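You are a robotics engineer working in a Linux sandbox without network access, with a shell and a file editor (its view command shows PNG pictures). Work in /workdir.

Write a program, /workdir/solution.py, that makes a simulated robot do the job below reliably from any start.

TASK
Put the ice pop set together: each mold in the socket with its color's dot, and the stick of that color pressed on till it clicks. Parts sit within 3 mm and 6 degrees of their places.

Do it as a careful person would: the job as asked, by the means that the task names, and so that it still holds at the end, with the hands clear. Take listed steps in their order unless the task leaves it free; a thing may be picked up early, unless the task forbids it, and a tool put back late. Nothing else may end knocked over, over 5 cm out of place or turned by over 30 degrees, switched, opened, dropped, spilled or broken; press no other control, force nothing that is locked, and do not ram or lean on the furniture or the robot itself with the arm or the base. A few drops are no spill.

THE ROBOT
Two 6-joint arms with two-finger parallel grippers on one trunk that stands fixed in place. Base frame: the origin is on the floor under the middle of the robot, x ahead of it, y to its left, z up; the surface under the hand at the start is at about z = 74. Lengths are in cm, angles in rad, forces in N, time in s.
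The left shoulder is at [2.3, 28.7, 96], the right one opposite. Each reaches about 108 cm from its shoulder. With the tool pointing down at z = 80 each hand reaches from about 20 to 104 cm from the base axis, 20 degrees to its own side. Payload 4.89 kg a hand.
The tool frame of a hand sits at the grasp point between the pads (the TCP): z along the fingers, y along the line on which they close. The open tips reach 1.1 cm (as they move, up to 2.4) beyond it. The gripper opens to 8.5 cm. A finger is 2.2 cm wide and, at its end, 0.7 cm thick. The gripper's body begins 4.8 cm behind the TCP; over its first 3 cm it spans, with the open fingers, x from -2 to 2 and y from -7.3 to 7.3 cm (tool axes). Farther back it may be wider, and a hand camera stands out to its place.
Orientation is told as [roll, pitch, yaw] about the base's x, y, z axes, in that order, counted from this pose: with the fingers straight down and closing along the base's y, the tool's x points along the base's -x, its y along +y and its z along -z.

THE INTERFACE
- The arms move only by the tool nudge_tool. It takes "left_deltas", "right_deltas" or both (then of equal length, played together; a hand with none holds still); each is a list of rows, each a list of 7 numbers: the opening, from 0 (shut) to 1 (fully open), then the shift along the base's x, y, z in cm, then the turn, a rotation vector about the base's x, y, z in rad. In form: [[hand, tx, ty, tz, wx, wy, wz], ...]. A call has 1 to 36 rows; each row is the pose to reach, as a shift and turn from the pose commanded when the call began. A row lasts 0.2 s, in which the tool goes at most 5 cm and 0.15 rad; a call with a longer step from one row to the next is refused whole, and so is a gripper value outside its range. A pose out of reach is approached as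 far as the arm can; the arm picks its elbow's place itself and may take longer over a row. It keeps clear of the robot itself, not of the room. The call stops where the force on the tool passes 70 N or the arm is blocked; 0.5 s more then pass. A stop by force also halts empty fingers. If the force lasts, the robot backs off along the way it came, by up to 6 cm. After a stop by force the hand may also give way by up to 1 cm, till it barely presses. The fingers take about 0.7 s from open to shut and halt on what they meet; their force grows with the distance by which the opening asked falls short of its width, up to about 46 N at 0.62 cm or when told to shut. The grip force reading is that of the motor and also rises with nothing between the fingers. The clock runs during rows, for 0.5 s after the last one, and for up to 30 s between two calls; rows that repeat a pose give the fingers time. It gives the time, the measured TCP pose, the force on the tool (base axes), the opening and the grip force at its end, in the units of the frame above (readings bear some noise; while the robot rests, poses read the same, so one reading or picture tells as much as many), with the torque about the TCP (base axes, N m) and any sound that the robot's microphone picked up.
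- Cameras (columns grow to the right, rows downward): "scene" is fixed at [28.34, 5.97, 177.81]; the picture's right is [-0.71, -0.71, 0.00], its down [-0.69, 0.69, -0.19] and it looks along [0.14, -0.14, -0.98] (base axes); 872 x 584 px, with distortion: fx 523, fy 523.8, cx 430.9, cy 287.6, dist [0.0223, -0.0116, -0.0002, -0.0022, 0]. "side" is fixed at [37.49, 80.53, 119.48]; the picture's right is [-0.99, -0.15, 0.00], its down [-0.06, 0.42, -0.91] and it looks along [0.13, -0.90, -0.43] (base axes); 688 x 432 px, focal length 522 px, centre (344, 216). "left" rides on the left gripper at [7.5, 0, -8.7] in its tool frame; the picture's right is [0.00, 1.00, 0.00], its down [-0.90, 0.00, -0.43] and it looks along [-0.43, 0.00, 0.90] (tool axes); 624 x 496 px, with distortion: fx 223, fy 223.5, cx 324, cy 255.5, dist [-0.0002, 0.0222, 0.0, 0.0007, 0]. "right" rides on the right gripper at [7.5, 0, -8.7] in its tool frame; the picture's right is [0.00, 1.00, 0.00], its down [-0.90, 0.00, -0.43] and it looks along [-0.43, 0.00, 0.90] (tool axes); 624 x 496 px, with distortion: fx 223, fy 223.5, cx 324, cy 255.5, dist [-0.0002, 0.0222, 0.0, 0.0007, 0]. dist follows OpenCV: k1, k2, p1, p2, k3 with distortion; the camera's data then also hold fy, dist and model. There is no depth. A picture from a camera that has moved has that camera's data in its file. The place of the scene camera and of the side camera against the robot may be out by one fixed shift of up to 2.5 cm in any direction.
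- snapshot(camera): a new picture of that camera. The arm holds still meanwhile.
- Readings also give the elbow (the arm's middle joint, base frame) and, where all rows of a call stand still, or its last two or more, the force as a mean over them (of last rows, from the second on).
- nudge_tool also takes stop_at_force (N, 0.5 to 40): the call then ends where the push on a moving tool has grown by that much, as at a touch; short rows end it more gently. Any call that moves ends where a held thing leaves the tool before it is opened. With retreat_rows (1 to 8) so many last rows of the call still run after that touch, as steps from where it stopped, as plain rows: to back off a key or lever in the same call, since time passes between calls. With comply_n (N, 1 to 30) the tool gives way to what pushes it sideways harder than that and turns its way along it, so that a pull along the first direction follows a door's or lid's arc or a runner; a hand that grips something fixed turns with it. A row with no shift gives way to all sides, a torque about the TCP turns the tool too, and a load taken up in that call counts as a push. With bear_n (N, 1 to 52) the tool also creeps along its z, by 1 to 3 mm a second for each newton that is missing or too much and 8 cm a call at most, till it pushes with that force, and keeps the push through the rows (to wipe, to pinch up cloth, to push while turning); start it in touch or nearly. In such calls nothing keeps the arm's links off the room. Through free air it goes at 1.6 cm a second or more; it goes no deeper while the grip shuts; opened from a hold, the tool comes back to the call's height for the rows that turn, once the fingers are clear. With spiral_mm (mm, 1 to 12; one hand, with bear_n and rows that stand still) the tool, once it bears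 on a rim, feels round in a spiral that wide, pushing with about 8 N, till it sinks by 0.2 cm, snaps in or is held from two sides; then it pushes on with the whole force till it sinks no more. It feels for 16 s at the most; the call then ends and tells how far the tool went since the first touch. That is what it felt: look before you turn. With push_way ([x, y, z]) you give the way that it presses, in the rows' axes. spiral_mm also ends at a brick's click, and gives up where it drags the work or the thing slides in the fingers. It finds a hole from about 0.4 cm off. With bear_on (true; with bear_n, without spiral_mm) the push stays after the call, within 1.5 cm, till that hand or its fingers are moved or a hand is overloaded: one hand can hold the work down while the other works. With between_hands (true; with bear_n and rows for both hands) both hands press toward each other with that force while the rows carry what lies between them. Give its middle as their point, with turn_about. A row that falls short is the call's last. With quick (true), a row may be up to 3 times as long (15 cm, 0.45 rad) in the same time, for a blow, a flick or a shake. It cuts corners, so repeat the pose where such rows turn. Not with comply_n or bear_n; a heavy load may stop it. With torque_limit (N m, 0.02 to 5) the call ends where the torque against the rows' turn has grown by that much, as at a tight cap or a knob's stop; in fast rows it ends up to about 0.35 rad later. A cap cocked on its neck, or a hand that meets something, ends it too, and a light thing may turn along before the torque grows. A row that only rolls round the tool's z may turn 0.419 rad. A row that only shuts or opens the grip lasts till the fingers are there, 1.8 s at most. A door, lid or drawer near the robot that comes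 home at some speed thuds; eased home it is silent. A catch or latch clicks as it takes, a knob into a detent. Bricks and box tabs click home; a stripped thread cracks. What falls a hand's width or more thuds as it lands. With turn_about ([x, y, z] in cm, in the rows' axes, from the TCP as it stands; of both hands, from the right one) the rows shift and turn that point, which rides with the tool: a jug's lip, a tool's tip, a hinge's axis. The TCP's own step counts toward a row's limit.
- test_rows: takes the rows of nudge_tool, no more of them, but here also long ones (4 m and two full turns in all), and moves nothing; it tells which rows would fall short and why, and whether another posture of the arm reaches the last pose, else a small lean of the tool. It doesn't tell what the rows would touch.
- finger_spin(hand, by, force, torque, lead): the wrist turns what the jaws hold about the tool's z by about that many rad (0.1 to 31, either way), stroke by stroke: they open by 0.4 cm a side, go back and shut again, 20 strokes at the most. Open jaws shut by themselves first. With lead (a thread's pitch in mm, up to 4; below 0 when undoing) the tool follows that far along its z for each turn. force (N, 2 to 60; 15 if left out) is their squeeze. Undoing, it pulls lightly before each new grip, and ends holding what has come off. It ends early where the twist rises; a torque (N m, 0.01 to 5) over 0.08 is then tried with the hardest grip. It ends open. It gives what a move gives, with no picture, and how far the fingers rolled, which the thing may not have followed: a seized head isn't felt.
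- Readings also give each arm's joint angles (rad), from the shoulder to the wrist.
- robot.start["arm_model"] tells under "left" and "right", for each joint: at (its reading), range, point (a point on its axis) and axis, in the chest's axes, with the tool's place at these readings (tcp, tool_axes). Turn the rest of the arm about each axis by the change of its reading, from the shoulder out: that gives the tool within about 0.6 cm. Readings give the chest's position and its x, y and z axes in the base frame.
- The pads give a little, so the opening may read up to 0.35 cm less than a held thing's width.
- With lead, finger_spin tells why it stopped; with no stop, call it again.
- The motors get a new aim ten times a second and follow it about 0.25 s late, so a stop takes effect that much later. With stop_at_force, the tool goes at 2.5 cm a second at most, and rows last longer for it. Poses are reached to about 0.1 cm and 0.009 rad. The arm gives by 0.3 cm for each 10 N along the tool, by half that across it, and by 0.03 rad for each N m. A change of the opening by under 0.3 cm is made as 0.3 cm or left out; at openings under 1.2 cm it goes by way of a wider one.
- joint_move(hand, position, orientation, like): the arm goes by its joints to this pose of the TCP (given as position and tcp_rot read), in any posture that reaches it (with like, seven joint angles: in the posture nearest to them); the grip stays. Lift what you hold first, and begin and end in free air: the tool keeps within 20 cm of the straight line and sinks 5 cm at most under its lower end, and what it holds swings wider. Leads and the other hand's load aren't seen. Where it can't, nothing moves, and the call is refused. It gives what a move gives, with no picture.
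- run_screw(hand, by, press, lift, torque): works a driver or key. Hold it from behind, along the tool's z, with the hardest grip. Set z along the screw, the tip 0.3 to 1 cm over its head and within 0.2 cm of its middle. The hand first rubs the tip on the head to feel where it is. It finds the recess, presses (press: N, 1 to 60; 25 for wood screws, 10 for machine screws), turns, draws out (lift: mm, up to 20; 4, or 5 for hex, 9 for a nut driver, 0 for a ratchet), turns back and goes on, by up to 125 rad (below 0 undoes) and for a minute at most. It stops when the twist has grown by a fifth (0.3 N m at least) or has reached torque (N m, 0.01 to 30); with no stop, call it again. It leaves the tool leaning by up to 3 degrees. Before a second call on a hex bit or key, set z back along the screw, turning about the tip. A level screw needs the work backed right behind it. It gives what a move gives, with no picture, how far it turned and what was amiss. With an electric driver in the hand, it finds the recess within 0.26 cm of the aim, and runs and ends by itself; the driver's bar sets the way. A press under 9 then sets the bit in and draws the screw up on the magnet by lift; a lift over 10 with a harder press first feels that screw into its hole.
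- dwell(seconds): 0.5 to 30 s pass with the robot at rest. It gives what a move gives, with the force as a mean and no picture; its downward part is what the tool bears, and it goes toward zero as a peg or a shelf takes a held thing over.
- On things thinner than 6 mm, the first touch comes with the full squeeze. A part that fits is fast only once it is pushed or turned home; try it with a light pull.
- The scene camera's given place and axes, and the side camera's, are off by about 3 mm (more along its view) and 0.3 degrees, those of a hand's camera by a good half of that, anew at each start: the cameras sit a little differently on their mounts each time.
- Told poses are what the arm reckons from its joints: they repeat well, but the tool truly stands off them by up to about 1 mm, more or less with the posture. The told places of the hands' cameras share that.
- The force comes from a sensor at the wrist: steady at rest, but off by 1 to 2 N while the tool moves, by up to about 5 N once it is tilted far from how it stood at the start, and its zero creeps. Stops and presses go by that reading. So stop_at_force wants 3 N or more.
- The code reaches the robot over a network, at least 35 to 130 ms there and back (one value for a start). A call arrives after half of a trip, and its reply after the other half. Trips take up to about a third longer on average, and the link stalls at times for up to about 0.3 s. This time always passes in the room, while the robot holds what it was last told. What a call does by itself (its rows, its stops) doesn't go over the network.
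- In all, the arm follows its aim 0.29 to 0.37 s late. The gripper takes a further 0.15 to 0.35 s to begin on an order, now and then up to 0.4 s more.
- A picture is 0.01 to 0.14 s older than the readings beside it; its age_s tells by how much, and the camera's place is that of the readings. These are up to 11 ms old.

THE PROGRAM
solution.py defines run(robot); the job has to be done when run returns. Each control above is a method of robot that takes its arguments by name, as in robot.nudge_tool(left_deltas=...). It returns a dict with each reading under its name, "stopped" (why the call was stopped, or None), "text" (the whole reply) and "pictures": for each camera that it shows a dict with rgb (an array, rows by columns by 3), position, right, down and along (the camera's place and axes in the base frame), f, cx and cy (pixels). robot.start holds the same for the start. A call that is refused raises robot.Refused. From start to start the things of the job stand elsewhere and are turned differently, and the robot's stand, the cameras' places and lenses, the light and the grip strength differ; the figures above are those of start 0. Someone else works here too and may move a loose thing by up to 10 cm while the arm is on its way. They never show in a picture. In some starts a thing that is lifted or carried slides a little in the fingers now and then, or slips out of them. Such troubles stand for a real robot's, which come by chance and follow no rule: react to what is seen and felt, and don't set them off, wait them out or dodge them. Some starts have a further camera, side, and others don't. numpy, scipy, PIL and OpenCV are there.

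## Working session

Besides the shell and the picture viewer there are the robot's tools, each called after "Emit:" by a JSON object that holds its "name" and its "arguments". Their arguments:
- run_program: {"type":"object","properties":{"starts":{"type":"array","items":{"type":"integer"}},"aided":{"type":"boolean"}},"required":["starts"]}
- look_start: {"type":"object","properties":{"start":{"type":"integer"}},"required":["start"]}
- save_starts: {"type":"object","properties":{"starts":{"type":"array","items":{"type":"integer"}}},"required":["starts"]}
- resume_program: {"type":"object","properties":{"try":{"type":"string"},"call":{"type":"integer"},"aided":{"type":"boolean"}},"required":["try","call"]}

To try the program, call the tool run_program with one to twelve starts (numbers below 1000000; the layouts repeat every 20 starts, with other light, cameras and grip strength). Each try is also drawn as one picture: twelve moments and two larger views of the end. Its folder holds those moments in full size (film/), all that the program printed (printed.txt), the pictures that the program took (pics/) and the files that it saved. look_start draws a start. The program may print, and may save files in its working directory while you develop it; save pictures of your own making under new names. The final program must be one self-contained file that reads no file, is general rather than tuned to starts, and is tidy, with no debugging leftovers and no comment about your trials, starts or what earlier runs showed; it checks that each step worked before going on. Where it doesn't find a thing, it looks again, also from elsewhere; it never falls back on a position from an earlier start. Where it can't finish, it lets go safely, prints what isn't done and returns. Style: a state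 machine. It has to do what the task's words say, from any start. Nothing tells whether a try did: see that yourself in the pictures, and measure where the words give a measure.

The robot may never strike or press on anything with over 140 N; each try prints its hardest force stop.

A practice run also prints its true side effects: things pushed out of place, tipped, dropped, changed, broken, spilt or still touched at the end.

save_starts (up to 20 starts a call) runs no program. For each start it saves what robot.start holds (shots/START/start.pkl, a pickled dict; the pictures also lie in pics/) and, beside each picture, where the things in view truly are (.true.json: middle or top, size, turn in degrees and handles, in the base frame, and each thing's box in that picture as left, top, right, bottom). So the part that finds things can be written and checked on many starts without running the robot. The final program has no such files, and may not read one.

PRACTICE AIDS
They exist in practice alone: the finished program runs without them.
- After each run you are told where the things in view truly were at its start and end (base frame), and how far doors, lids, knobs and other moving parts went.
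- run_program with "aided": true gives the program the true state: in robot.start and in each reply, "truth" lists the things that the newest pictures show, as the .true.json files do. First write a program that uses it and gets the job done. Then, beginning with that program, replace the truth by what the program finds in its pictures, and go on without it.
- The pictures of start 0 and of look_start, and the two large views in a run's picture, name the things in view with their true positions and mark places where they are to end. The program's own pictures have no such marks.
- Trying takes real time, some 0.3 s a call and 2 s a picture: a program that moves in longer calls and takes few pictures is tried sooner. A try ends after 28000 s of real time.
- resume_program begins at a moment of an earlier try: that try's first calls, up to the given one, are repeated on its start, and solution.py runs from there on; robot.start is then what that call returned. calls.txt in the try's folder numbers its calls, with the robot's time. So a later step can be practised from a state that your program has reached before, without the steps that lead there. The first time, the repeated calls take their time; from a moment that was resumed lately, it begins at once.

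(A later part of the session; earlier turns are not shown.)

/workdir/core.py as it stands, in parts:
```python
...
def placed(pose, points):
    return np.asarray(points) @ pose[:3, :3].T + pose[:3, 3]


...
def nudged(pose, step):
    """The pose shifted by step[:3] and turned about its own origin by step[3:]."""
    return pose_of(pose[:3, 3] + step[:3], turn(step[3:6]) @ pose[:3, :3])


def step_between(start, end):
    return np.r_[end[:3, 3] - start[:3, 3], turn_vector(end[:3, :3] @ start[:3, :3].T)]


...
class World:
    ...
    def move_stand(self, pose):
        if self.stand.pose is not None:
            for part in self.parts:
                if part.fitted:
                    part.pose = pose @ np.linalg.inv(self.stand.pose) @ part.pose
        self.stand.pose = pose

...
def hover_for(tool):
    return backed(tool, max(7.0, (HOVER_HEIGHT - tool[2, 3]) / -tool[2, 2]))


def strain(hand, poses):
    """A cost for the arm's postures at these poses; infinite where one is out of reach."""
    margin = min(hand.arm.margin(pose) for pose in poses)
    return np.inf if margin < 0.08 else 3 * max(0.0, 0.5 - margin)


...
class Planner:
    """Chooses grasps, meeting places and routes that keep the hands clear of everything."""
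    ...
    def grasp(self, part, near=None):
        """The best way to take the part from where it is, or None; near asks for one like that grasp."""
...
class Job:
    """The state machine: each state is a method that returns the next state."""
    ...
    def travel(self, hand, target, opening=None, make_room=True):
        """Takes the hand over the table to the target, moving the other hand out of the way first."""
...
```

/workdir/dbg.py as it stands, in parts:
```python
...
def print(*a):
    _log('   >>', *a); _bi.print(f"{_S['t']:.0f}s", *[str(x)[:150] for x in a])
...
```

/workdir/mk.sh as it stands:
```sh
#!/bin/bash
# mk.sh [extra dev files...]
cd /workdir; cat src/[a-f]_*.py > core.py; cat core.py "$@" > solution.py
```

Emit:
{"name": "run_program", "arguments": {"starts": [0,17,16,19], "aided": true}}

```text
start 0: the program ran to its end; ended at 364 s after 253 calls; force stops 0; side effects: none; picture: runs/012_start0/film.png
truly, at the start (base frame, cm): ice pop stand middle [58.2, -2.7, 75.8], turned 94.0 degrees; red ice pop mold middle [46.7, 38.3, 78.2], turned -54.0 degrees; yellow ice pop mold middle [48.7, 17.3, 78.2], turned 96.0 degrees; green ice pop mold middle [61.2, 16.2, 78.2], turned -44.0 degrees; blue ice pop mold middle [50.2, 26.1, 78.2], turned -10.0 degrees; yellow ice pop stick middle [42.9, -3.9, 76.6], turned 111.0 degrees; green ice pop stick middle [50.6, -40.3, 76.6], turned 82.0 degrees; red ice pop stick middle [66.7, -37.1, 76.6], turned -16.0 degrees; blue ice pop stick middle [48.6, -26.7, 76.6], turned 106.0 degrees; drying block middle [58.0, -29.0, 77.0], turned -90.0 degrees; ice pop leaflet middle [87.7, -8.6, 87.3], turned -94.0 degrees
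truly, at the end (base frame, cm): ice pop stand middle [58.2, -2.7, 75.8], turned 94.0 degrees; red ice pop mold middle [57.7, -6.0, 79.0], turned -149.0 degrees; yellow ice pop mold middle [56.7, 6.6, 79.0], turned -107.0 degrees; green ice pop mold middle [58.1, -12.2, 79.0], turned -55.0 degrees; blue ice pop mold middle [57.2, 0.4, 79.0], turned -33.0 degrees; yellow ice pop stick middle [56.7, 6.6, 82.6], turned -86.0 degrees; green ice pop stick middle [58.1, -12.2, 82.6], turned 94.0 degrees; red ice pop stick middle [57.7, -6.0, 82.6], turned 94.0 degrees; blue ice pop stick middle [57.2, 0.4, 82.6], turned -85.0 degrees; drying block middle [58.0, -29.0, 77.0], turned -90.0 degrees; ice pop leaflet middle [87.7, -8.6, 87.3], turned -94.0 degrees
364s The ice pop set is put together.
364s end 364.0 calls 253 cpu 16.451260559

start 17: the program ran to its end; ended at 405 s after 253 calls; force stops 0; side effects: none; picture: runs/012_start17/film.png
truly, at the start (base frame, cm): ice pop stand middle [48.2, 2.3, 75.8], turned -99.0 degrees; red ice pop mold middle [68.2, -9.7, 78.2], turned -169.0 degrees; yellow ice pop mold middle [66.2, 26.1, 78.2], turned -178.0 degrees; green ice pop mold middle [71.2, 10.7, 78.2], turned -148.0 degrees; blue ice pop mold middle [41.6, 21.8, 78.2], turned -33.0 degrees; yellow ice pop stick middle [70.7, -32.5, 76.6], turned -44.0 degrees; green ice pop stick middle [66.3, 1.0, 76.6], turned 39.0 degrees; red ice pop stick middle [46.8, -19.3, 76.6], turned 51.0 degrees; blue ice pop stick middle [47.8, -43.0, 76.6], turned -100.0 degrees; ice pop leaflet middle [86.2, 13.1, 87.3], turned -92.0 degrees; drying block middle [63.0, -30.9, 77.0], turned -89.0 degrees
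truly, at the end (base frame, cm): ice pop stand middle [48.2, 2.3, 75.8], turned -99.0 degrees; red ice pop mold middle [49.5, 5.2, 79.0], turned -180.0 degrees; yellow ice pop mold middle [47.6, -7.0, 79.0], turned -9.0 degrees; green ice pop mold middle [50.4, 11.3, 79.0], turned -66.0 degrees; blue ice pop mold middle [48.5, -0.9, 79.0], turned -55.0 degrees; yellow ice pop stick middle [47.6, -7.0, 82.6], turned 81.0 degrees; green ice pop stick middle [50.4, 11.3, 82.6], turned -99.0 degrees; red ice pop stick middle [49.5, 5.2, 82.6], turned -99.0 degrees; blue ice pop stick middle [48.5, -0.9, 82.6], turned 81.0 degrees; drying block middle [63.0, -30.9, 77.0], turned -89.0 degrees; ice pop leaflet middle [86.2, 13.1, 87.3], turned -92.0 degrees
405s The ice pop set is put together.
405s end 405.3 calls 253 cpu 16.232186677

start 16: the program ran to its end; ended at 416 s after 270 calls; force stops 0; side effects: none; picture: runs/012_start16/film.png
truly, at the start (base frame, cm): ice pop stand middle [40.4, 5.9, 75.8], turned -45.0 degrees; red ice pop mold middle [48.0, 39.3, 78.2], turned 137.0 degrees; yellow ice pop mold middle [62.1, 24.7, 78.2], turned -179.0 degrees; green ice pop mold middle [64.9, 34.4, 78.2], turned -107.0 degrees; blue ice pop mold middle [44.9, 28.3, 78.2], turned 15.0 degrees; yellow ice pop stick middle [60.7, 6.7, 76.6], turned 179.0 degrees; green ice pop stick middle [68.4, -13.9, 76.6], turned 152.0 degrees; red ice pop stick middle [61.5, -3.7, 76.6], turned 13.0 degrees; blue ice pop stick middle [53.0, -13.6, 76.6], turned 128.0 degrees; drying block middle [53.9, -27.4, 77.0], turned -78.0 degrees; ice pop leaflet middle [85.8, 14.2, 87.3], turned -82.0 degrees
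truly, at the end (base frame, cm): ice pop stand middle [40.4, 5.9, 75.8], turned -45.0 degrees; red ice pop mold middle [38.6, 8.8, 79.0], turned 78.0 degrees; yellow ice pop mold middle [47.6, -0.2, 79.0], turned 149.0 degrees; green ice pop mold middle [34.5, 13.0, 79.0], turned -149.0 degrees; blue ice pop mold middle [43.2, 4.2, 79.0], turned -14.0 degrees; yellow ice pop stick middle [47.6, -0.2, 82.6], turned 134.0 degrees; green ice pop stick middle [34.5, 13.0, 82.6], turned 135.0 degrees; red ice pop stick middle [38.6, 8.8, 82.6], turned -45.0 degrees; blue ice pop stick middle [43.2, 4.2, 82.6], turned -46.0 degrees; drying block middle [53.9, -27.4, 77.0], turned -78.0 degrees; ice pop leaflet middle [85.8, 14.2, 87.3], turned -82.0 degrees
339s set_aside: the blue stick slipped out of the right hand
416s The ice pop set is put together.
416s end 415.7 calls 270 cpu 21.951628348

start 19: the program ran to its end; ended at 400 s after 263 calls; force stops 0; side effects: none; picture: runs/012_start19/film.png
truly, at the start (base frame, cm): ice pop stand middle [65.3, 4.2, 75.8], turned -88.0 degrees; red ice pop mold middle [53.1, 0.7, 78.2], turned 108.0 degrees; yellow ice pop mold middle [43.4, 4.5, 78.2], turned 131.0 degrees; green ice pop mold middle [78.2, 11.8, 78.2], turned -130.0 degrees; blue ice pop mold middle [74.6, -0.5, 78.2], turned 4.0 degrees; yellow ice pop stick middle [80.7, -16.0, 76.6], turned -86.0 degrees; green ice pop stick middle [50.2, -14.5, 76.6], turned 149.0 degrees; red ice pop stick middle [56.7, -33.9, 76.6], turned -71.0 degrees; blue ice pop stick middle [88.8, -37.9, 76.6], turned -72.0 degrees; drying block middle [68.0, -29.0, 77.0], turned -90.0 degrees
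truly, at the end (base frame, cm): ice pop stand middle [65.3, 4.2, 75.8], turned -88.0 degrees; red ice pop mold middle [66.0, 7.2, 79.0], turned 95.0 degrees; yellow ice pop mold middle [66.4, -5.1, 79.0], turned -20.0 degrees; green ice pop mold middle [65.7, 13.6, 79.0], turned -12.0 degrees; blue ice pop mold middle [66.3, 1.2, 79.0], turned -8.0 degrees; yellow ice pop stick middle [66.4, -5.1, 82.6], turned 92.0 degrees; green ice pop stick middle [65.7, 13.6, 82.6], turned -88.0 degrees; red ice pop stick middle [66.0, 7.2, 82.6], turned -88.0 degrees; blue ice pop stick middle [66.3, 1.2, 82.6], turned 92.0 degrees; drying block middle [68.0, -29.0, 77.0], turned -90.0 degrees
400s The ice pop set is put together.
400s end 399.5 calls 263 cpu 19.401486467
```

```bash
cd /workdir && ls runs/012_start16 && cat runs/012_start16/printed.txt | head -20 && grep -n "" runs/012_start16/log.txt | sed -n '85,140p' | cut -c1-220
```

```text
calls.txt
film
film.png
log.txt
pics
printed.txt
rec.txt
solution.py
339s set_aside: the blue stick slipped out of the right hand
416s The ice pop set is put together.
416s end 415.7 calls 270 cpu 21.951628348
85:     drying block: [ 54.01 -27.41  77.07] tilt 1 err [ 0.11 -0.01  0.07] 0.7
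86:     blue stick: [58.19  3.54 76.89] tilt 110 err [-0.11  0.04  0.39] 4.5
87:     walls -68.0 inf
88:[350s #230-230 cpu 0.1] choose blue stick: [58.19  3.54 76.89] tilt 110 err [-0.11  0.04  0.39] 4.5 | left HAND_OVER along -3.2 open 2.3 tilt 2
89:[356s #230-232 cpu 0.4] approach blue stick: [58.34  3.52 76.53] tilt 106 err [0.04 0.02 0.03] 0.7 | left HAND_OVER along -3.2 open 2.3 tilt 7
90:[359s #232-235 cpu 0.2] close_in blue stick: [58.33  3.54 76.55] tilt 106 err [0.03 0.04 0.05] 1.4 | left HAND_OVER along -3.2 open 2.3 tilt 8
91:[366s #235-239 cpu 0.0] pick left w 0.39 F [-0.3 -0.5 -0.5] blue stick: [58.32  3.61 92.66] tilt 107 err [0.02 0.11 0.06] 1.5 in-tool [3.07 0.   2.26] [54.92  0.  ]
92:[384s #239-249 cpu 0.3] hand_over right w 1.2 F [0.5 0.6 0.9] blue stick: [59.99 -0.11 93.88] tilt 52 err [ 0.09 -0.01 -0.22] -0.3 in-tool [-0.   0.   3.1] [-0.  0.]
93:[391s #249-252 cpu 0.2] carry right w 1.2 F [0.3 0.3 0.5] blue stick: [43.11  4.51 95.62] tilt 2 err [0.01 0.01 0.02] 2.0 in-tool [ 0.11 -0.01  2.93] [-1.83  0.01]
94:[399s #252-257 cpu 0.1] insert right w 1.2 F [0.5 0.3 1.6] blue stick: [43.18  4.32 82.93] tilt 0 err [-0.02  0.02  0.13] -2.0 in-tool [ 0.2  -0.02  2.86] [-2.31 -0.01]
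95:      heard snap
96:[405s #257-262 cpu 0.0] press right w 1.2 F [ 0.2  1.  -0.3] blue stick: [43.1   4.39 82.78] tilt 0 err [-0.    0.09  0.08] -0.8 in-tool [ 0.2  -0.02  2.86] [-2.31 -0.01]
97:[409s #262-266 cpu 0.1] release right w 2.55 F [ 0.2  0.  -0.2] blue stick: [43.16  4.3  82.6 ] tilt 0 err [-0.04  0.1   0.  ] 0.0
98:[409s #266-266 cpu 0.0] choose blue stick: [43.16  4.3  82.6 ] tilt 0 err [-0.04  0.1   0.  ] 0.0 | left HAND_OVER along -3.2 open 2.3 tilt 8
99:[412s #266-268 cpu 0.2] inspect right w 8.52 F [ 0.8 -0.1  0. ] blue stick: [43.19  4.32 82.6 ] tilt 0 err [-0.01  0.12  0.  ] 0.0
100:   >> The ice pop set is put together.
101:   >> end 415.7 calls 270 cpu 21.951628348
```

View /workdir/runs/012_start16/film.png

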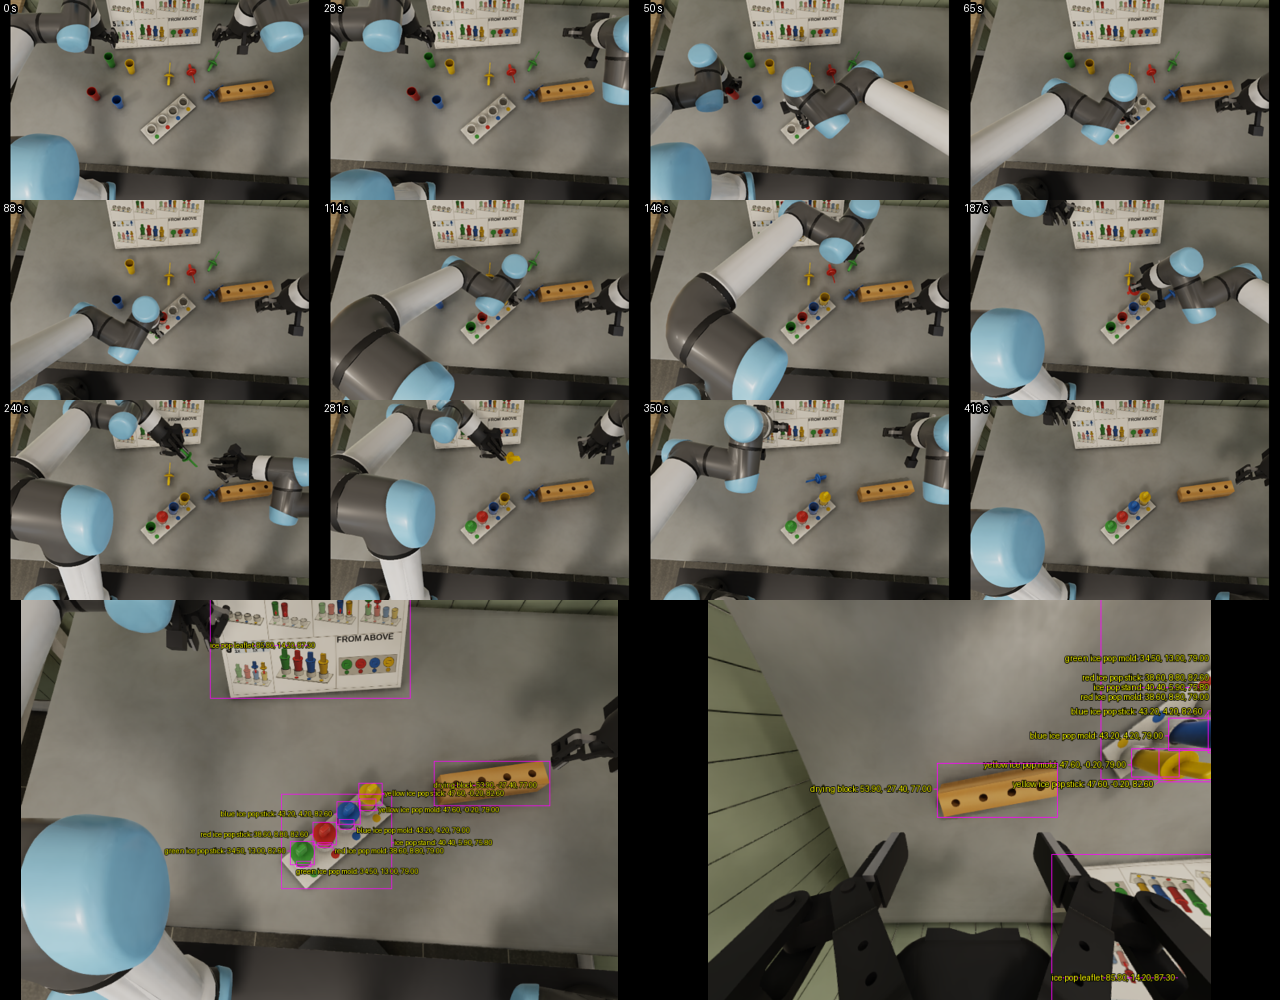

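```bash
cd /workdir && sed -n '70,86p' runs/012_start16/log.txt | cut -c1-230; sed -n '208,226p' runs/012_start16/calls.txt | cut -c1-260
```

```text
      heard snap
[315s #200-204 cpu 0.0] press right w 1.2 F [-0.9  1.2 -0.3] yellow stick: [47.56 -0.12 82.81] tilt 0 err [ 0.06 -0.02  0.21] -0.7 in-tool [ 0.16 -0.06  2.84] [-1.58 -0.01]
[319s #204-208 cpu 0.1] release right w 2.55 F [0.5 0.4 0.1] yellow stick: [47.59 -0.15 82.6 ] tilt 0 err [-0.01  0.05  0.  ] 0.0
[319s #208-208 cpu 1.2] choose blue stick: [ 53.01 -13.7   76.37] tilt 92 err [ 0.01 -0.1  -0.23] -13.9 | right SET_ASIDE along 2.5 open 3.1 tilt 21
[322s #208-210 cpu 1.9] approach blue stick: [ 52.92 -13.64  76.54] tilt 107 err [-0.08 -0.04 -0.06] 1.4 | right SET_ASIDE along 2.5 open 3.1 tilt 1
[328s #210-213 cpu 1.3] close_in blue stick: [ 52.96 -13.65  76.62] tilt 107 err [-0.04 -0.05  0.02] 0.8 | right SET_ASIDE along 2.5 open 3.1 tilt 2
[335s #213-217 cpu 0.0] pick right w 1.2 F [ 0.   0.1 -0.6] blue stick: [ 52.91 -13.69  92.62] tilt 107 err [0.11 0.01 0.02] 0.7 in-tool [-2.39  0.    0.83] [54.84 -0.  ]
      stopped stopped in row 5 (right hand): the held thing left the tool; the commanded pose is now the measured one
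[339s #217-220 cpu 0.1] set_aside right w 0.0 F [0.5 0.7 0.5] blue stick: [63.04 -6.01 78.57] tilt 106 err [ 5.64 -9.61  2.07] 3.2 in-tool [-2.45 -0.05  0.82] [54.84 -0.03]
   >> set_aside: the blue stick slipped out of the right hand
[342s #220-222 cpu 0.0] recover right w 2.01 F [ 0.6  0.  -0.1] blue stick: None
[342s #222-222 cpu 0.0] choose blue stick: None | right SET_ASIDE along 2.5 open 3.1 tilt 2
[350s #222-230 cpu 1.1] survey 
     stand: [40.44  6.14 75.86] tilt 0 err [0.04 0.24 0.06] 0.0
     leaflet: [83.69 14.08 87.26] tilt 0 err [-2.11 -0.12 -0.04] 0.0
     drying block: [ 54.01 -27.41  77.07] tilt 1 err [ 0.11 -0.01  0.07] 0.7
     blue stick: [58.19  3.54 76.89] tilt 110 err [-0.11  0.04  0.39] 4.5
208 319.0 s snapshot
209 321.9 s nudge_tool
210 322.0 s snapshot
211 325.8 s nudge_tool
212 326.0 s snapshot
213 328.2 s nudge_tool
214 330.8 s nudge_tool
215 332.2 s nudge_tool
216 333.5 s nudge_tool
217 335.4 s nudge_tool
218 335.5 s snapshot
219 337.2 s nudge_tool
220 338.8 s nudge_tool
221 340.3 s nudge_tool
222 342.1 s nudge_tool
223 343.9 s nudge_tool
224 344.0 s snapshot
225 345.8 s nudge_tool
226 345.9 s snapshot
```

```bash
cd /workdir && grep -l "Not done" runs/*/printed.txt; for r in runs/*_start17; do echo == $r; cut -c1-160 $r/printed.txt | tail -12; done
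```

```text
runs/010_start17/printed.txt
runs/011_start17/printed.txt
== runs/008_start17
83s carry: the green mold slipped out of the left hand
150s insert: the green mold stopped 2.91 cm above its seat
185s carry: the yellow mold slipped out of the left hand
485s pick: the blue stick slipped out of the right hand
513s pick: the blue stick slipped out of the right hand
544s hand_over: the blue stick slipped out of the right hand
625s The ice pop set is put together.
625s end 625.1 calls 387 cpu 29.390184488
== runs/010_start17
212s carry: the yellow mold slipped out of the left hand
270s pick: the red stick slipped out of the right hand
300s hand_over: the red stick slipped out of the right hand
411s approach: the green stick is not where it was
433s approach: the green stick is not where it was
453s approach: the green stick is not where it was
471s approach: the green stick is not where it was
492s approach: the green stick is not where it was
513s approach: the green stick is not where it was
533s approach: the green stick is not where it was
610s Not done: yellow mold, green stick, yellow stick
610s end 610.4 calls 366 cpu 64.277005924
== runs/011_start17
52s pick: the red mold slipped out of the right hand
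128s pick: the green mold slipped out of the left hand
146s approach: there is no clear grasp on the green mold
275s pick: the yellow stick slipped out of the right hand
292s approach: there is no clear grasp on the green mold
424s Not done: green mold, green stick
424s end 423.9 calls 267 cpu 28.487126887
== runs/012_start17
405s The ice pop set is put together.
405s end 405.3 calls 253 cpu 16.232186677
```

```bash
cd /workdir && grep -n -B3 -A8 "slipped" runs/011_start17/log.txt | cut -c1-200 | sed -n 1,60p; echo; grep -n -B1 -A4 "mold slipped" runs/010_start17/log.txt | cut -c1-200
```

```text
17-      heard thud
18-      stopped stopped in row 5 (right hand): the held thing left the tool; the commanded pose is now the measured one
19-[52s #27-34 cpu 0.2] pick right w 3.64 F [ 0.  -0.1  0.2] red mold: [68.19 -9.86 94.71] tilt 1 err [ 8.79  0.94 18.01] -94.3 in-tool [-0.   -0.    8.59] [-0. -0.]
20:   >> pick: the red mold slipped out of the right hand
21-[53s #34-35 cpu 0.0] recover right w 5.63 F [ 0.1 -0.3  0. ] red mold: None
22-[53s #35-35 cpu 0.0] choose red mold: None | right FIT along 8.5 open 6.0 tilt 0
23-[63s #35-43 cpu 3.1] survey 
24-     stand: [48.2   2.29 75.78] tilt 0 err [ 0.   -0.01 -0.02] 0.0
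25-     leaflet: [84.12 13.28 87.3 ] tilt 0 err [-2.08  0.18 -0.  ] 0.0
26-     drying block: [ 62.91 -31.06  77.21] tilt 0 err [-0.09 -0.16  0.21] 0.4
27-     red mold: [ 59.39 -10.91  75.91] tilt 88 err [-0.11 -0.11  0.01] 0.6
28-     green mold: [71.16 10.77 78.31] tilt 0 err [-0.04  0.07  0.11] 0.3
--
45-      heard thud
46-      stopped stopped in row 5 (left hand): the held thing left the tool; the commanded pose is now the measured one
47-[128s #76-83 cpu 0.3] pick left w 3.6 F [-0.1 -0.1 -0.3] green mold: [71.16 10.9  94.74] tilt 0 err [-0.54  7.1  18.54] -82.5 in-tool [-0.   -0.    8.59] [-0. -0.]
48:   >> pick: the green mold slipped out of the left hand
49-[130s #83-84 cpu 0.0] recover left w 5.6 F [ 0.  -0.2 -0.4] green mold: None
50-[130s #84-84 cpu 0.0] choose green mold: None | left FIT along 8.5 open 6.0 tilt 0
51-[139s #84-92 cpu 2.8] survey 
52-     stand: [48.21  2.29 75.8 ] tilt 0 err [ 0.01 -0.01 -0.  ] 0.0
53-     leaflet: [84.12 13.28 87.3 ] tilt 0 err [-2.08  0.18 -0.  ] 0.0
54-     drying block: [ 62.91 -31.07  77.21] tilt 0 err [-0.09 -0.17  0.21] 0.4
55-     green mold: [73.47  4.05 75.85] tilt 86 err [-0.03 -0.05 -0.05] -0.9
56-     yellow mold: [66.23 26.27 78.3 ] tilt 0 err [0.03 0.17 0.1 ] 0.3
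--
89-[265s #169-171 cpu 0.4] approach yellow stick: [ 70.62 -32.68  76.97] tilt 115 err [-0.08 -0.18  0.37] 3.2 | right HAND_OVER along -3.2 open 3.0 tilt 11
90-      stopped stopped in row 5 (right hand): the held thing left the tool; the commanded pose is now the measured one
91-[275s #171-178 cpu 0.2] pick right w 0.0 F [-0.5 -0.1  0.1] yellow stick: [ 70.64 -32.61  91.24] tilt 115 err [-7.56 -2.01 14.64] 2.5 in-tool [2.9 0.  2.7] [51.95  0.  ]
92:   >> pick: the yellow stick slipped out of the right hand
93-[277s #178-179 cpu 0.0] recover right w 2.0 F [-0.3 -0.5 -0.1] yellow stick: None
94-[277s #179-179 cpu 0.0] choose yellow stick: None | right HAND_OVER along -3.2 open 3.0 tilt 12
95-[286s #179-187 cpu 2.1] survey 
96-     stand: [48.22  2.28 75.83] tilt 0 err [ 0.02 -0.02  0.03] 0.0
97-     leaflet: [84.12 13.28 87.3 ] tilt 0 err [-2.08  0.18 -0.  ] 0.0
98-     drying block: [ 62.88 -31.07  77.21] tilt 0 err [-0.12 -0.17  0.21] 0.5
99-     green mold: [73.44  4.08 75.88] tilt 86 err [-0.06 -0.02 -0.02] -1.5
100-     green stick: [65.1   0.36 76.56] tilt 105 err [-0.1   0.06  0.06] 0.2

25-[83s #47-54 cpu 0.2] pick left w 3.56 F [ 0.1  0.1 -0.3] green mold: [71.23 10.81 94.71] tilt 0 err [-0.07  8.81 18.71] -85.9 in-tool [-0.    0.    8.59] [-0.  0.]
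26:   >> pick: the green mold slipped out of the left hand
27-[84s #54-55 cpu 0.0] recover left w 5.6 F [ 0.2  0.  -0.4] green mold: None
28-[84s #55-55 cpu 0.0] choose green mold: None | left FIT along 8.5 open 6.0 tilt 0
29-[92s #55-63 cpu 2.8] survey 
30-     stand: [48.22  2.32 75.8 ] tilt 0 err [0.02 0.02 0.  ] 0.0
--
49-[134s #82-89 cpu 0.2] pick right w 2.56 F [-0.2 -0.1 -0.1] green mold: [61.24 -5.24 92.37] tilt 87 err [ 5.14  9.46 16.47] 1.2 in-tool [-2.3 -0.   1.5] [57.23 -0.  ]
50:   >> pick: the green mold slipped out of the right hand
51-[135s #89-90 cpu 0.0] recover right w 4.55 F [-0.1 -0.1 -0.1] green mold: None
52-[135s #90-90 cpu 0.0] choose green mold: None | right HAND_OVER along 2.3 open 5.1 tilt 0
53-[144s #90-98 cpu 2.9] survey 
54-     stand: [48.21  2.32 75.78] tilt 0 err [ 0.01  0.02 -0.02] 0.0
--
77-[212s #137-138 cpu 0.0] carry left w 3.64 F [-0.2  0.1 -0.5] yellow mold: [57.01  9.89 94.73] tilt 0 err [ 3.11  7.59 18.83] -86.7 in-tool [-0.   -0.    8.59] [-0. -0.]
78:   >> carry: the yellow mold slipped out of the left hand
79-[213s #138-139 cpu 0.0] recover left w 5.63 F [-0.2  0.2 -0.5] yellow mold: None
80-[213s #139-139 cpu 0.0] choose yellow mold: None | left FIT along 8.5 open 6.0 tilt 1
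81-[220s #139-147 cpu 2.7] survey 
82-     stand: [48.22  2.3  75.79] tilt 0 err [ 0.02 -0.   -0.01] 0.0
```

Emit:
{"name": "resume_program", "arguments": {"try": "011_start17", "call": 92, "aided": true}}

```text
start 17: the program ran to its end; ended at 591 s after 283 calls; force stops 0; side effects: none; picture: runs/013_start17/film.png
truly, at the start (base frame, cm): ice pop stand middle [48.2, 2.3, 75.8], turned -99.0 degrees; red ice pop mold middle [68.2, -9.7, 78.2], turned -169.0 degrees; yellow ice pop mold middle [66.2, 26.1, 78.2], turned -178.0 degrees; green ice pop mold middle [71.2, 10.7, 78.2], turned -148.0 degrees; blue ice pop mold middle [41.6, 21.8, 78.2], turned -33.0 degrees; yellow ice pop stick middle [70.7, -32.5, 76.6], turned -44.0 degrees; green ice pop stick middle [66.3, 1.0, 76.6], turned 39.0 degrees; red ice pop stick middle [46.8, -19.3, 76.6], turned 51.0 degrees; blue ice pop stick middle [47.8, -43.0, 76.6], turned -100.0 degrees; ice pop leaflet middle [86.2, 13.1, 87.3], turned -92.0 degrees; drying block middle [63.0, -30.9, 77.0], turned -89.0 degrees
truly, at the end (base frame, cm): ice pop stand middle [48.2, 2.3, 75.8], turned -99.0 degrees; red ice pop mold middle [49.5, 5.3, 79.0], turned 93.0 degrees; yellow ice pop mold middle [47.5, -7.0, 79.0], turned 89.0 degrees; green ice pop mold middle [50.5, 11.5, 79.0], turned 174.0 degrees; blue ice pop mold middle [48.5, -0.8, 79.0], turned -58.0 degrees; yellow ice pop stick middle [47.5, -7.0, 82.6], turned 81.0 degrees; green ice pop stick middle [50.5, 11.5, 82.6], turned -99.0 degrees; red ice pop stick middle [49.5, 5.3, 82.6], turned -99.0 degrees; blue ice pop stick middle [48.5, -0.8, 82.6], turned 81.0 degrees; drying block middle [63.0, -30.9,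 77.0], turned -89.0 degrees; ice pop leaflet middle [86.2, 13.1, 87.3], turned -92.0 degrees
216s pick: the green mold slipped out of the right hand
591s The ice pop set is put together.
591s end 590.9 calls 283 cpu 24.898611242
```

```bash
cd /workdir && cut -c1-200 runs/013_start17/log.txt | grep -v "^     [a-z]" | sed -n 1,60p
```

```text
[147s #0-8 cpu 5.2] survey 
[179s #8-25 cpu 0.9] calibrate [-1.17  0.26  0.98 -3.34  0.84  0.54] [-1.41  1.53 -2.8  -2.12  0.12  0.2 ]stand: [48.25  2.19 75.79] tilt 0 err [ 0.05 -0.11 -0.01] 0.0{'red': 1, 'green': 0, 'yellow': 
[179s #25-25 cpu 0.2] choose red mold: [49.38  5.27 78.9 ] tilt 0 err [-0.12 -0.03 -0.1 ] 0.3 | right FIT along 8.5 open 6.0 tilt 0
[181s #25-27 cpu 0.6] approach red mold: [49.42  5.55 78.29] tilt 0 err [-0.08  0.25 -0.71] 0.3 | right FIT along 8.5 open 6.0 tilt 0
[184s #27-30 cpu 0.3] close_in red mold: [49.49  5.23 79.09] tilt 1 err [-0.01 -0.07  0.09] 0.6 | right FIT along 8.5 open 6.0 tilt 1
[192s #30-34 cpu 0.0] pick right w 4.0 F [-0.7 -0.5 -0.7] red mold: [49.45  5.2  88.92] tilt 1 err [ 0.05 -0.1   0.02] 0.8 in-tool [-0.   -0.    8.59] [-0. -0.]
[193s #34-36 cpu 0.1] carry right w 4.0 F [-0.8  0.3  0. ] red mold: [49.6   5.2  89.01] tilt 0 err [ 0.   -0.1   0.11] -0.8 in-tool [-0.01 -0.06  8.55] [-0.21  0.02]
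[198s #36-40 cpu 0.1] insert right w 4.0 F [-0.3  0.   0.1] red mold: [49.49  5.24 79.1 ] tilt 0 err [0.09 0.04 0.  ] 0.3 in-tool [-0.01 -0.09  8.56] [-0.43 -0.15]
[203s #40-44 cpu 0.1] release right w 5.53 F [-0.4 -0.5 -0.1] red mold: [49.46  5.16 79.04] tilt 1 err [ 0.06 -0.04  0.04] 0.5
[203s #44-44 cpu 0.4] choose green mold: [73.36  4.08 75.76] tilt 87 err [-0.14 -0.02 -0.14] -0.3 | right HAND_OVER along 2.3 open 4.3 tilt 15
[205s #44-46 cpu 0.6] approach green mold: [73.49  4.09 75.79] tilt 87 err [-0.01 -0.01 -0.11] -0.3 | right HAND_OVER along 2.3 open 4.3 tilt 15
[209s #46-49 cpu 0.4] close_in green mold: [73.47  4.04 75.88] tilt 87 err [-0.03 -0.06 -0.02] 0.4 | right HAND_OVER along 2.3 open 4.3 tilt 15
      heard thud
      stopped stopped in row 4 (right hand): the held thing left the tool; the commanded pose is now the measured one
[216s #49-53 cpu 0.0] pick right w 2.45 F [ 0.4 -0.2  0.3] green mold: [73.49  4.02 87.37] tilt 87 err [ 1.59 -2.78 11.47] 0.3 in-tool [-2.3  0.   2. ] [57.23 -0.  ]
   >> pick: the green mold slipped out of the right hand
[219s #53-55 cpu 0.0] recover right w 4.45 F [ 0.3 -0.4  0. ] green mold: None
[219s #55-55 cpu 0.0] choose green mold: None | right HAND_OVER along 2.3 open 4.3 tilt 15
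[230s #55-64 cpu 3.5] survey 
[230s #64-64 cpu 0.2] choose green mold: [70.08  7.   75.96] tilt 85 err [-0.12 -0.1   0.06] -1.9 | left HAND_OVER along 2.3 open 5.1 tilt 0
[237s #64-66 cpu 0.4] approach green mold: [70.15  7.26 75.8 ] tilt 87 err [-0.05  0.16 -0.1 ] -0.3 | left HAND_OVER along 2.3 open 5.1 tilt 0
[241s #66-69 cpu 0.3] close_in green mold: [70.13  7.22 75.98] tilt 86 err [-0.07  0.12  0.08] -1.5 | left HAND_OVER along 2.3 open 5.1 tilt 0
[248s #69-73 cpu 0.0] pick left w 3.28 F [-0.5  0.  -0.6] green mold: [70.1   7.24 87.44] tilt 85 err [-0.    0.14  0.14] -1.8 in-tool [-2.29 -0.    1.57] [57.12 -0.  ]
[266s #73-83 cpu 0.8] hand_over right w 4.03 F [-0.3  0.7  1.8] green mold: [51.99  0.   94.26] tilt 43 err [-0.01  0.2   0.16] -1.9 in-tool [ 0.   -0.    8.59] [ 0. -0.]
[276s #83-87 cpu 0.2] carry right w 4.03 F [-0.4 -0.8  1. ] green mold: [50.5  11.65 89.82] tilt 3 err [ 0.   -0.05  0.02] 1.1 in-tool [ 0.04 -0.01  8.49] [-3.09 -0.02]
[282s #87-91 cpu 0.1] insert right w 4.03 F [ 0.  -0.4  1.6] green mold: [50.5  11.34 79.13] tilt 0 err [0.   0.04 0.03] 0.3 in-tool [ 0.05 -0.03  8.48] [-2.96 -0.05]
[286s #91-95 cpu 0.1] release right w 5.56 F [-0.1 -0.1  0.2] green mold: [50.46 11.24 79.06] tilt 1 err [ 0.06 -0.06  0.06] 0.7
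[286s #95-95 cpu 0.2] choose yellow mold: [66.24 26.26 78.32] tilt 0 err [0.04 0.16 0.12] 0.2 | left FIT along 8.5 open 6.0 tilt 0
[291s #95-98 cpu 0.4] approach yellow mold: [66.21 26.25 78.29] tilt 0 err [0.01 0.15 0.09] 0.3 | left FIT along 8.5 open 6.0 tilt 0
[294s #98-101 cpu 0.2] close_in yellow mold: [66.18 26.24 78.39] tilt 0 err [-0.02  0.14  0.19] 0.4 | left FIT along 8.5 open 6.0 tilt 0
[302s #101-105 cpu 0.0] pick left w 4.03 F [-0.3 -0.2 -0.6] yellow mold: [66.13 26.23 89.79] tilt 1 err [0.03 0.03 0.09] 0.5 in-tool [-0.    0.    8.59] [-0.  0.]
[307s #105-108 cpu 0.1] carry left w 4.03 F [-0.4  0.  -0.2] yellow mold: [47.56 -7.13 89.88] tilt 0 err [-0.04  0.07  0.18] 0.2 in-tool [ 0.09 -0.06  8.51] [-0.25 -0.1 ]
[312s #108-112 cpu 0.1] insert left w 4.03 F [ 0.  -0.4 -0.5] yellow mold: [47.56 -6.89 79.29] tilt 0 err [-0.04  0.11  0.19] 0.1 in-tool [ 0.15 -0.05  8.46] [-0.62 -0.05]
[317s #112-116 cpu 0.1] release left w 5.56 F [-0.4 -0.5 -0.3] yellow mold: [47.55 -6.93 79.06] tilt 0 err [-0.05  0.07  0.06] 0.2
[317s #116-116 cpu 0.2] choose blue mold: [41.09 22.33 78.25] tilt 0 err [-0.51  0.53  0.05] 0.0 | left FIT along 8.5 open 6.0 tilt 0
[320s #116-118 cpu 0.3] approach blue mold: [41.56 21.83 78.28] tilt 0 err [-0.04  0.03  0.08] 0.2 | left FIT along 8.5 open 6.0 tilt 0
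[323s #118-121 cpu 0.2] close_in blue mold: [41.54 21.85 78.35] tilt 0 err [-0.06  0.05  0.15] 0.3 | left FIT along 8.5 open 6.0 tilt 0
[331s #121-125 cpu 0.0] pick left w 4.0 F [ 0.2 -0.3 -0.3] blue mold: [41.54 21.82 89.81] tilt 0 err [-0.06  0.02  0.21] 0.2 in-tool [0.   0.   8.59] [0. 0.]
[333s #125-127 cpu 0.1] carry left w 4.0 F [-0.3  0.2 -0.8] blue mold: [48.49 -0.76 89.8 ] tilt 0 err [-0.01  0.04  0.2 ] 0.3 in-tool [ 0.06 -0.03  8.54] [-0.21 -0.1 ]
[339s #127-131 cpu 0.1] insert left w 4.0 F [ 0.1 -0.6  0.2] blue mold: [48.48 -0.77 79.23] tilt 0 err [-0.02  0.13  0.13] 0.2 in-tool [ 0.05 -0.05  8.55] [-0.01 -0.1 ]
[343s #131-135 cpu 0.1] release left w 5.47 F [-0.7  0.  -1. ] blue mold: [48.47 -0.78 79.07] tilt 0 err [-0.03  0.12  0.07] 0.4
[343s #135-135 cpu 0.1] choose red stick: [ 46.76 -19.47  76.58] tilt 106 err [-0.04 -0.17 -0.02] -0.2 | right HAND_OVER along -3.2 open 2.3 tilt 5
[351s #135-138 cpu 0.4] approach red stick: [ 46.83 -19.42  76.53] tilt 107 err [ 0.03 -0.12 -0.07] 1.2 | right HAND_OVER along -3.2 open 2.3 tilt 1
[354s #138-141 cpu 0.2] close_in red stick: [ 46.8  -19.47  76.58] tilt 107 err [ 0.   -0.17 -0.02] 1.4 | right HAND_OVER along -3.2 open 2.3 tilt 0
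[362s #141-145 cpu 0.0] pick right w 0.4 F [-0.6 -0.6 -0.5] red stick: [ 46.77 -19.48  88.07] tilt 107 err [-0.13 -0.08  0.07] 1.4 in-tool [ 3.05 -0.    2.31] [54.66 -0.  ]
[380s #145-155 cpu 0.4] hand_over left w 1.21 F [ 0.6 -1.5 -1.3] red stick: [59.97 -0.   93.77] tilt 53 err [ 0.07 -0.   -0.23] 0.0 in-tool [-0.   0.   3.1] [-0.  0.]
[386s #155-158 cpu 0.2] carry left w 1.21 F [ 0.5  0.1 -0.5] red stick: [49.32  5.48 91.2 ] tilt 2 err [0.02 0.18 0.1 ] 1.7 in-tool [-0.05  0.08  2.77] [-1.67  0.03]
[394s #158-163 cpu 0.1] insert left w 1.21 F [-1.2  0.2  1.6] red stick: [49.45  5.33 82.86] tilt 0 err [-0.05  0.13  0.06] -0.7 in-tool [0.   0.01 2.75] [-1.32  0.  ]
      heard snap
[397s #163-166 cpu 0.0] press left w 1.21 F [ 0.8 -0.6 -0.6] red stick: [49.39  5.29 82.78] tilt 0 err [-0.01  0.09  0.08] -1.9 in-tool [0.   0.01 2.75] [-1.32  0.  ]
[401s #166-170 cpu 0.1] release left w 2.56 F [-0.6 -0.2 -0.6] red stick: [49.4  5.4 82.6] tilt 0 err [-0.1  0.   0. ] 0.0
[401s #170-170 cpu 0.1] choose green stick: [65.05  0.24 76.65] tilt 105 err [-0.05  0.04  0.15] 0.3 | right HAND_OVER along -3.2 open 2.3 tilt 9
[409s #170-173 cpu 0.4] approach green stick: [65.16  0.12 76.52] tilt 106 err [ 0.06 -0.08  0.02] 0.6 | right HAND_OVER along -3.2 open 2.3 tilt 13
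[412s #173-176 cpu 0.2] close_in green stick: [65.13  0.08 76.55] tilt 106 err [ 0.03 -0.12  0.05] 1.5 | right HAND_OVER along -3.2 open 2.3 tilt 12
[420s #176-180 cpu 0.0] pick right w 0.4 F [ 0.2 -0.4  0.5] green stick: [65.08  0.08 92.65] tilt 106 err [-0.12 -0.22  0.05] 1.5 in-tool [3.06 0.   2.28] [54.83  0.  ]
[438s #180-190 cpu 0.4] hand_over left w 1.21 F [ 0.2 -1.2 -1.4] green stick: [60.07  0.05 94.  ] tilt 52 err [ 0.07 -0.05 -0.1 ] 0.4 in-tool [-0.   0.   3.1] [-0.  0.]
[441s #190-192 cpu 0.1] carry left w 1.21 F [-0.1  0.3 -0.4] green stick: [50.43 11.57 95.59] tilt 3 err [ 0.03  0.17 -0.01] 2.6 in-tool [-0.16  0.01  2.91] [-2.6   0.02]
[448s #192-197 cpu 0.1] insert left w 1.21 F [0.  0.1 2.3] green stick: [50.45 11.37 82.87] tilt 0 err [-0.05  0.17  0.07] -2.8 in-tool [-0.13  0.06  2.88] [-2.41  0.04]
      heard snap
[453s #197-201 cpu 0.0] press left w 1.21 F [ 0.  -1.4  1.1] green stick: [50.4  11.36 82.7 ] tilt 0 err [ 0.    0.16 -0.  ] -1.7 in-tool [-0.13  0.06  2.88] [-2.41  0.04]
```

Emit:
{"name": "resume_program", "arguments": {"try": "010_start17", "call": 147, "aided": true}}

```text
start 17: the program ran to its end; ended at 736 s after 316 calls; force stops 0; side effects: none; picture: runs/014_start17/film.png
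truly, at the start (base frame, cm): ice pop stand middle [48.2, 2.3, 75.8], turned -99.0 degrees; red ice pop mold middle [68.2, -9.7, 78.2], turned -169.0 degrees; yellow ice pop mold middle [66.2, 26.1, 78.2], turned -178.0 degrees; green ice pop mold middle [71.2, 10.7, 78.2], turned -148.0 degrees; blue ice pop mold middle [41.6, 21.8, 78.2], turned -33.0 degrees; yellow ice pop stick middle [70.7, -32.5, 76.6], turned -44.0 degrees; green ice pop stick middle [66.3, 1.0, 76.6], turned 39.0 degrees; red ice pop stick middle [46.8, -19.3, 76.6], turned 51.0 degrees; blue ice pop stick middle [47.8, -43.0, 76.6], turned -100.0 degrees; ice pop leaflet middle [86.2, 13.1, 87.3], turned -92.0 degrees; drying block middle [63.0, -30.9, 77.0], turned -89.0 degrees
truly, at the end (base frame, cm): ice pop stand middle [48.2, 2.3, 75.8], turned -99.0 degrees; red ice pop mold middle [49.5, 5.3, 79.0], turned 161.0 degrees; yellow ice pop mold middle [47.5, -6.9, 79.0], turned 177.0 degrees; green ice pop mold middle [50.5, 11.4, 79.0], turned -158.0 degrees; blue ice pop mold middle [48.5, -0.9, 79.0], turned -54.0 degrees; yellow ice pop stick middle [47.5, -6.9, 82.6], turned 81.0 degrees; green ice pop stick middle [50.5, 11.4, 82.6], turned 81.0 degrees; red ice pop stick middle [49.5, 5.3, 82.6], turned -99.0 degrees; blue ice pop stick middle [48.5, -0.9, 82.6], turned 81.0 degrees; drying block middle [63.0, -30.9, 77.0], turned -89.0 degrees; ice pop leaflet middle [86.2, 13.1, 87.3], turned -92.0 degrees
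383s carry: the yellow mold slipped out of the right hand
736s The ice pop set is put together.
736s end 736.2 calls 316 cpu 31.727157908
```

```bash
cd /workdir && cut -c1-200 runs/014_start17/log.txt | grep -n "yellow mold\|drag\|DRAG" | sed -n 1,40p
```

```text
7:     yellow mold: [54.38  2.2  75.92] tilt 85 err [-0.22 -0.    0.02] -2.1
29:[314s #64-64 cpu 2.3] choose yellow mold: [54.38  2.2  75.92] tilt 85 err [-0.22 -0.    0.02] -2.1 | left SET_ASIDE along 4.5 open 4.6 tilt 21
30:[318s #64-66 cpu 2.8] approach yellow mold: [54.61  2.31 76.11] tilt 83 err [0.01 0.11 0.21] -3.7 | left SET_ASIDE along 4.5 open 5.4 tilt 21
31:[328s #66-69 cpu 2.6] close_in yellow mold: [54.6   2.26 76.19] tilt 85 err [-0.    0.06  0.29] -2.3 | left SET_ASIDE along 4.5 open 4.6 tilt 21
32:[336s #69-73 cpu 0.0] pick left w 3.6 F [-1.3 -0.1  0.3] yellow mold: [54.59  2.28 87.5 ] tilt 85 err [ 0.09 -0.02  0.3 ] -2.5 in-tool [-4.23  0.    3.39] [53.9 -0. ]
33:[347s #73-82 cpu 0.3] set_aside left w 5.17 F [ 0.2  0.1 -0.4] yellow mold: [ 63.1  -10.01  76.11] tilt 83 err [-0.    0.09  0.21] -3.7
34:[347s #82-82 cpu 0.2] choose yellow mold: [ 63.1  -10.01  76.11] tilt 83 err [-0.    0.09  0.21] -3.7 | left HAND_OVER along 2.3 open 5.1 tilt 14
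35:[349s #82-84 cpu 0.4] approach yellow mold: [63.16 -9.91 76.17] tilt 91 err [0.06 0.19 0.27] 4.3 | left HAND_OVER along 2.3 open 5.1 tilt 14
36:[353s #84-87 cpu 0.3] close_in yellow mold: [63.12 -9.97 76.04] tilt 89 err [0.02 0.13 0.14] 1.6 | left HAND_OVER along 2.3 open 5.1 tilt 14
37:[360s #87-91 cpu 0.0] pick left w 3.2 F [ 0.  -0.8  0.1] yellow mold: [63.1  -9.96 87.51] tilt 88 err [-0.    0.14  0.21] 1.4 in-tool [-2.24  0.    0.88] [55.85 -0.  ]
38:[377s #91-101 cpu 0.7] hand_over right w 3.92 F [0.3 1.4 2.7] yellow mold: [51.98 -0.18 93.92] tilt 53 err [-0.02  0.02  0.02] 3.4 in-tool [ 0.   -0.    8.59] [ 0. -0.]
41:[383s #101-103 cpu 0.1] carry right w 3.67 F [0.2 0.5 0.2] yellow mold: [47.64 -6.87 89.85] tilt 1 err [-0.16  9.53 13.95] -86.3 in-tool [ 0.   -0.    8.59] [ 0. -0.]
42:   >> carry: the yellow mold slipped out of the right hand
43:[385s #103-104 cpu 0.0] recover right w 5.69 F [0.1 0.1 0.3] yellow mold: None
44:[385s #104-104 cpu 0.0] choose yellow mold: None | left HAND_OVER along 2.3 open 5.1 tilt 14
49:     yellow mold: [ 49.58 -19.17  75.89] tilt 88 err [-0.02 -0.17  0.09] 0.9
56:[394s #112-112 cpu 0.6] choose yellow mold: [ 49.58 -19.17  75.89] tilt 88 err [-0.02 -0.17  0.09] 0.9 | right HAND_OVER along 1.4 open 4.3 tilt 21
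57:[399s #112-114 cpu 0.4] approach yellow mold: [ 49.53 -19.02  76.57] tilt 76 err [-0.07 -0.02  0.77] -11.0 | right HAND_OVER along 2.3 open 5.1 tilt 20
58:[403s #114-117 cpu 0.3] close_in yellow mold: [ 49.57 -19.06  76.38] tilt 80 err [-0.03 -0.06  0.58] -7.3 | right HAND_OVER along 2.3 open 5.1 tilt 20
59:[411s #117-121 cpu 0.0] pick right w 3.28 F [ 0.1  0.  -1.3] yellow mold: [ 49.53 -19.07  87.77] tilt 80 err [-0.17  0.03  0.57] -7.2 in-tool [-2.3   0.    1.75] [57.18 -0.  ]
60:[433s #121-134 cpu 1.0] hand_over left w 4.03 F [ 0.8 -2.  -1.4] yellow mold: [52.11  0.09 93.18] tilt 56 err [ 0.01 -0.01 -0.22] 2.0 in-tool [ 0.   -0.    8.59] [ 0. -0.]
61:[444s #134-138 cpu 0.2] carry left w 4.03 F [ 0.2  0.6 -0.6] yellow mold: [47.57 -6.86 90.03] tilt 1 err [-0.03  0.04  0.13] -1.2 in-tool [0.12 0.   8.27] [ 0.75 -0.14]
62:[449s #138-142 cpu 0.1] insert left w 4.03 F [ 0.1  0.2 -0.7] yellow mold: [47.55 -6.91 79.21] tilt 0 err [-0.05  0.09  0.11] 0.2 in-tool [ 0.2  -0.01  8.19] [ 0.37 -0.09]
63:[453s #142-146 cpu 0.1] release left w 5.56 F [-0.2  0.4 -1.1] yellow mold: [47.55 -6.88 79.06] tilt 0 err [-0.05  0.12  0.06] 0.2
```

```bash
cd /workdir && cat > stress_drag.py <<'EOF'

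# ======== development only: force the DRAG state once for each lying part ========
_grasp0 = Planner.grasp
_dragged = set()
def _grasp(self, part, near=None):
    if abs(part.pose[2, 2]) < 0.9 and part.name not in _dragged: return None
    return _grasp0(self, part, near)
Planner.grasp = _grasp
_drag0 = Job.drag
def _drag(self):
    _dragged.add(self.part.name); before = placed(self.part.pose, self.part.shape.middle)
    r = _drag0(self)
    print('dragged', self.part.name, 'stroke', self.grasp.stroke, 'moved', None if self.part.pose is None else placed(self.part.pose, self.part.shape.middle) - before)
    return r
Job.drag = _drag
EOF
cat > stress_move.py <<'EOF'

# ======== development only: wrong beliefs, as after a thing was moved ========
_rng = np.random.default_rng(int(_time.time()) % 100000)
_done = set()
def _shift(thing, j, lo=3, hi=10, turn_by=0.6):
    cloud = j.world.cloud([thing] + ([p for p in j.world.parts if p.fitted] if thing is j.world.stand else []))
    for _ in range(200):
        a = _rng.uniform(0, 2 * np.pi); d = _rng.uniform(lo, hi) * np.array([np.cos(a), np.sin(a), 0])
        pose = nudged(thing.pose, np.r_[d, 0, 0, _rng.uniform(-turn_by, turn_by)])
        if cKDTree(cloud).query(placed(pose, thing.shape.surface))[0].min() > 3: return pose
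    return thing.pose
def _hook(name, f):
    g = getattr(Job, name)
    def h(self):
        f(self); return g(self)
    setattr(Job, name, h)
def _once(key, p):
    if key in _done: return False
    _done.add(key); return _rng.random() < p
def _move_part(j, where):
    new = _shift(j.part, j); T = new @ np.linalg.inv(j.part.pose)
    if strain(j.grasp.hand, [T @ j.grasp.tool, hover_for(T @ j.grasp.tool)]) == np.inf: return False
    print('STRESS', where, j.part.name, step_between(j.part.pose, new)[[0, 1, 5]])
    j.part.pose = new; j.grasp.tool = T @ j.grasp.tool
    return True
def _a(j):
    if _once(('a', j.part.name), 0.4): _move_part(j, 'approach')
def _c(j):
    if _once(('c', j.part.name), 0.15) and _move_part(j, 'close_in'): j.travel(j.hand, hover_for(j.grasp.tool))
def _s(j):
    if _once(('s', j.part.name), 0.25):
        new = _shift(j.world.stand, j, turn_by=0.4); print('STRESS stand', step_between(j.world.stand.pose, new)[[0, 1, 5]]); j.world.move_stand(new)
_hook('approach', _a); _hook('close_in', _c); _hook('carry', _s)
EOF
./mk.sh dbg.py stress_drag.py && python -c "import solution"
```

```text
(no output)
```

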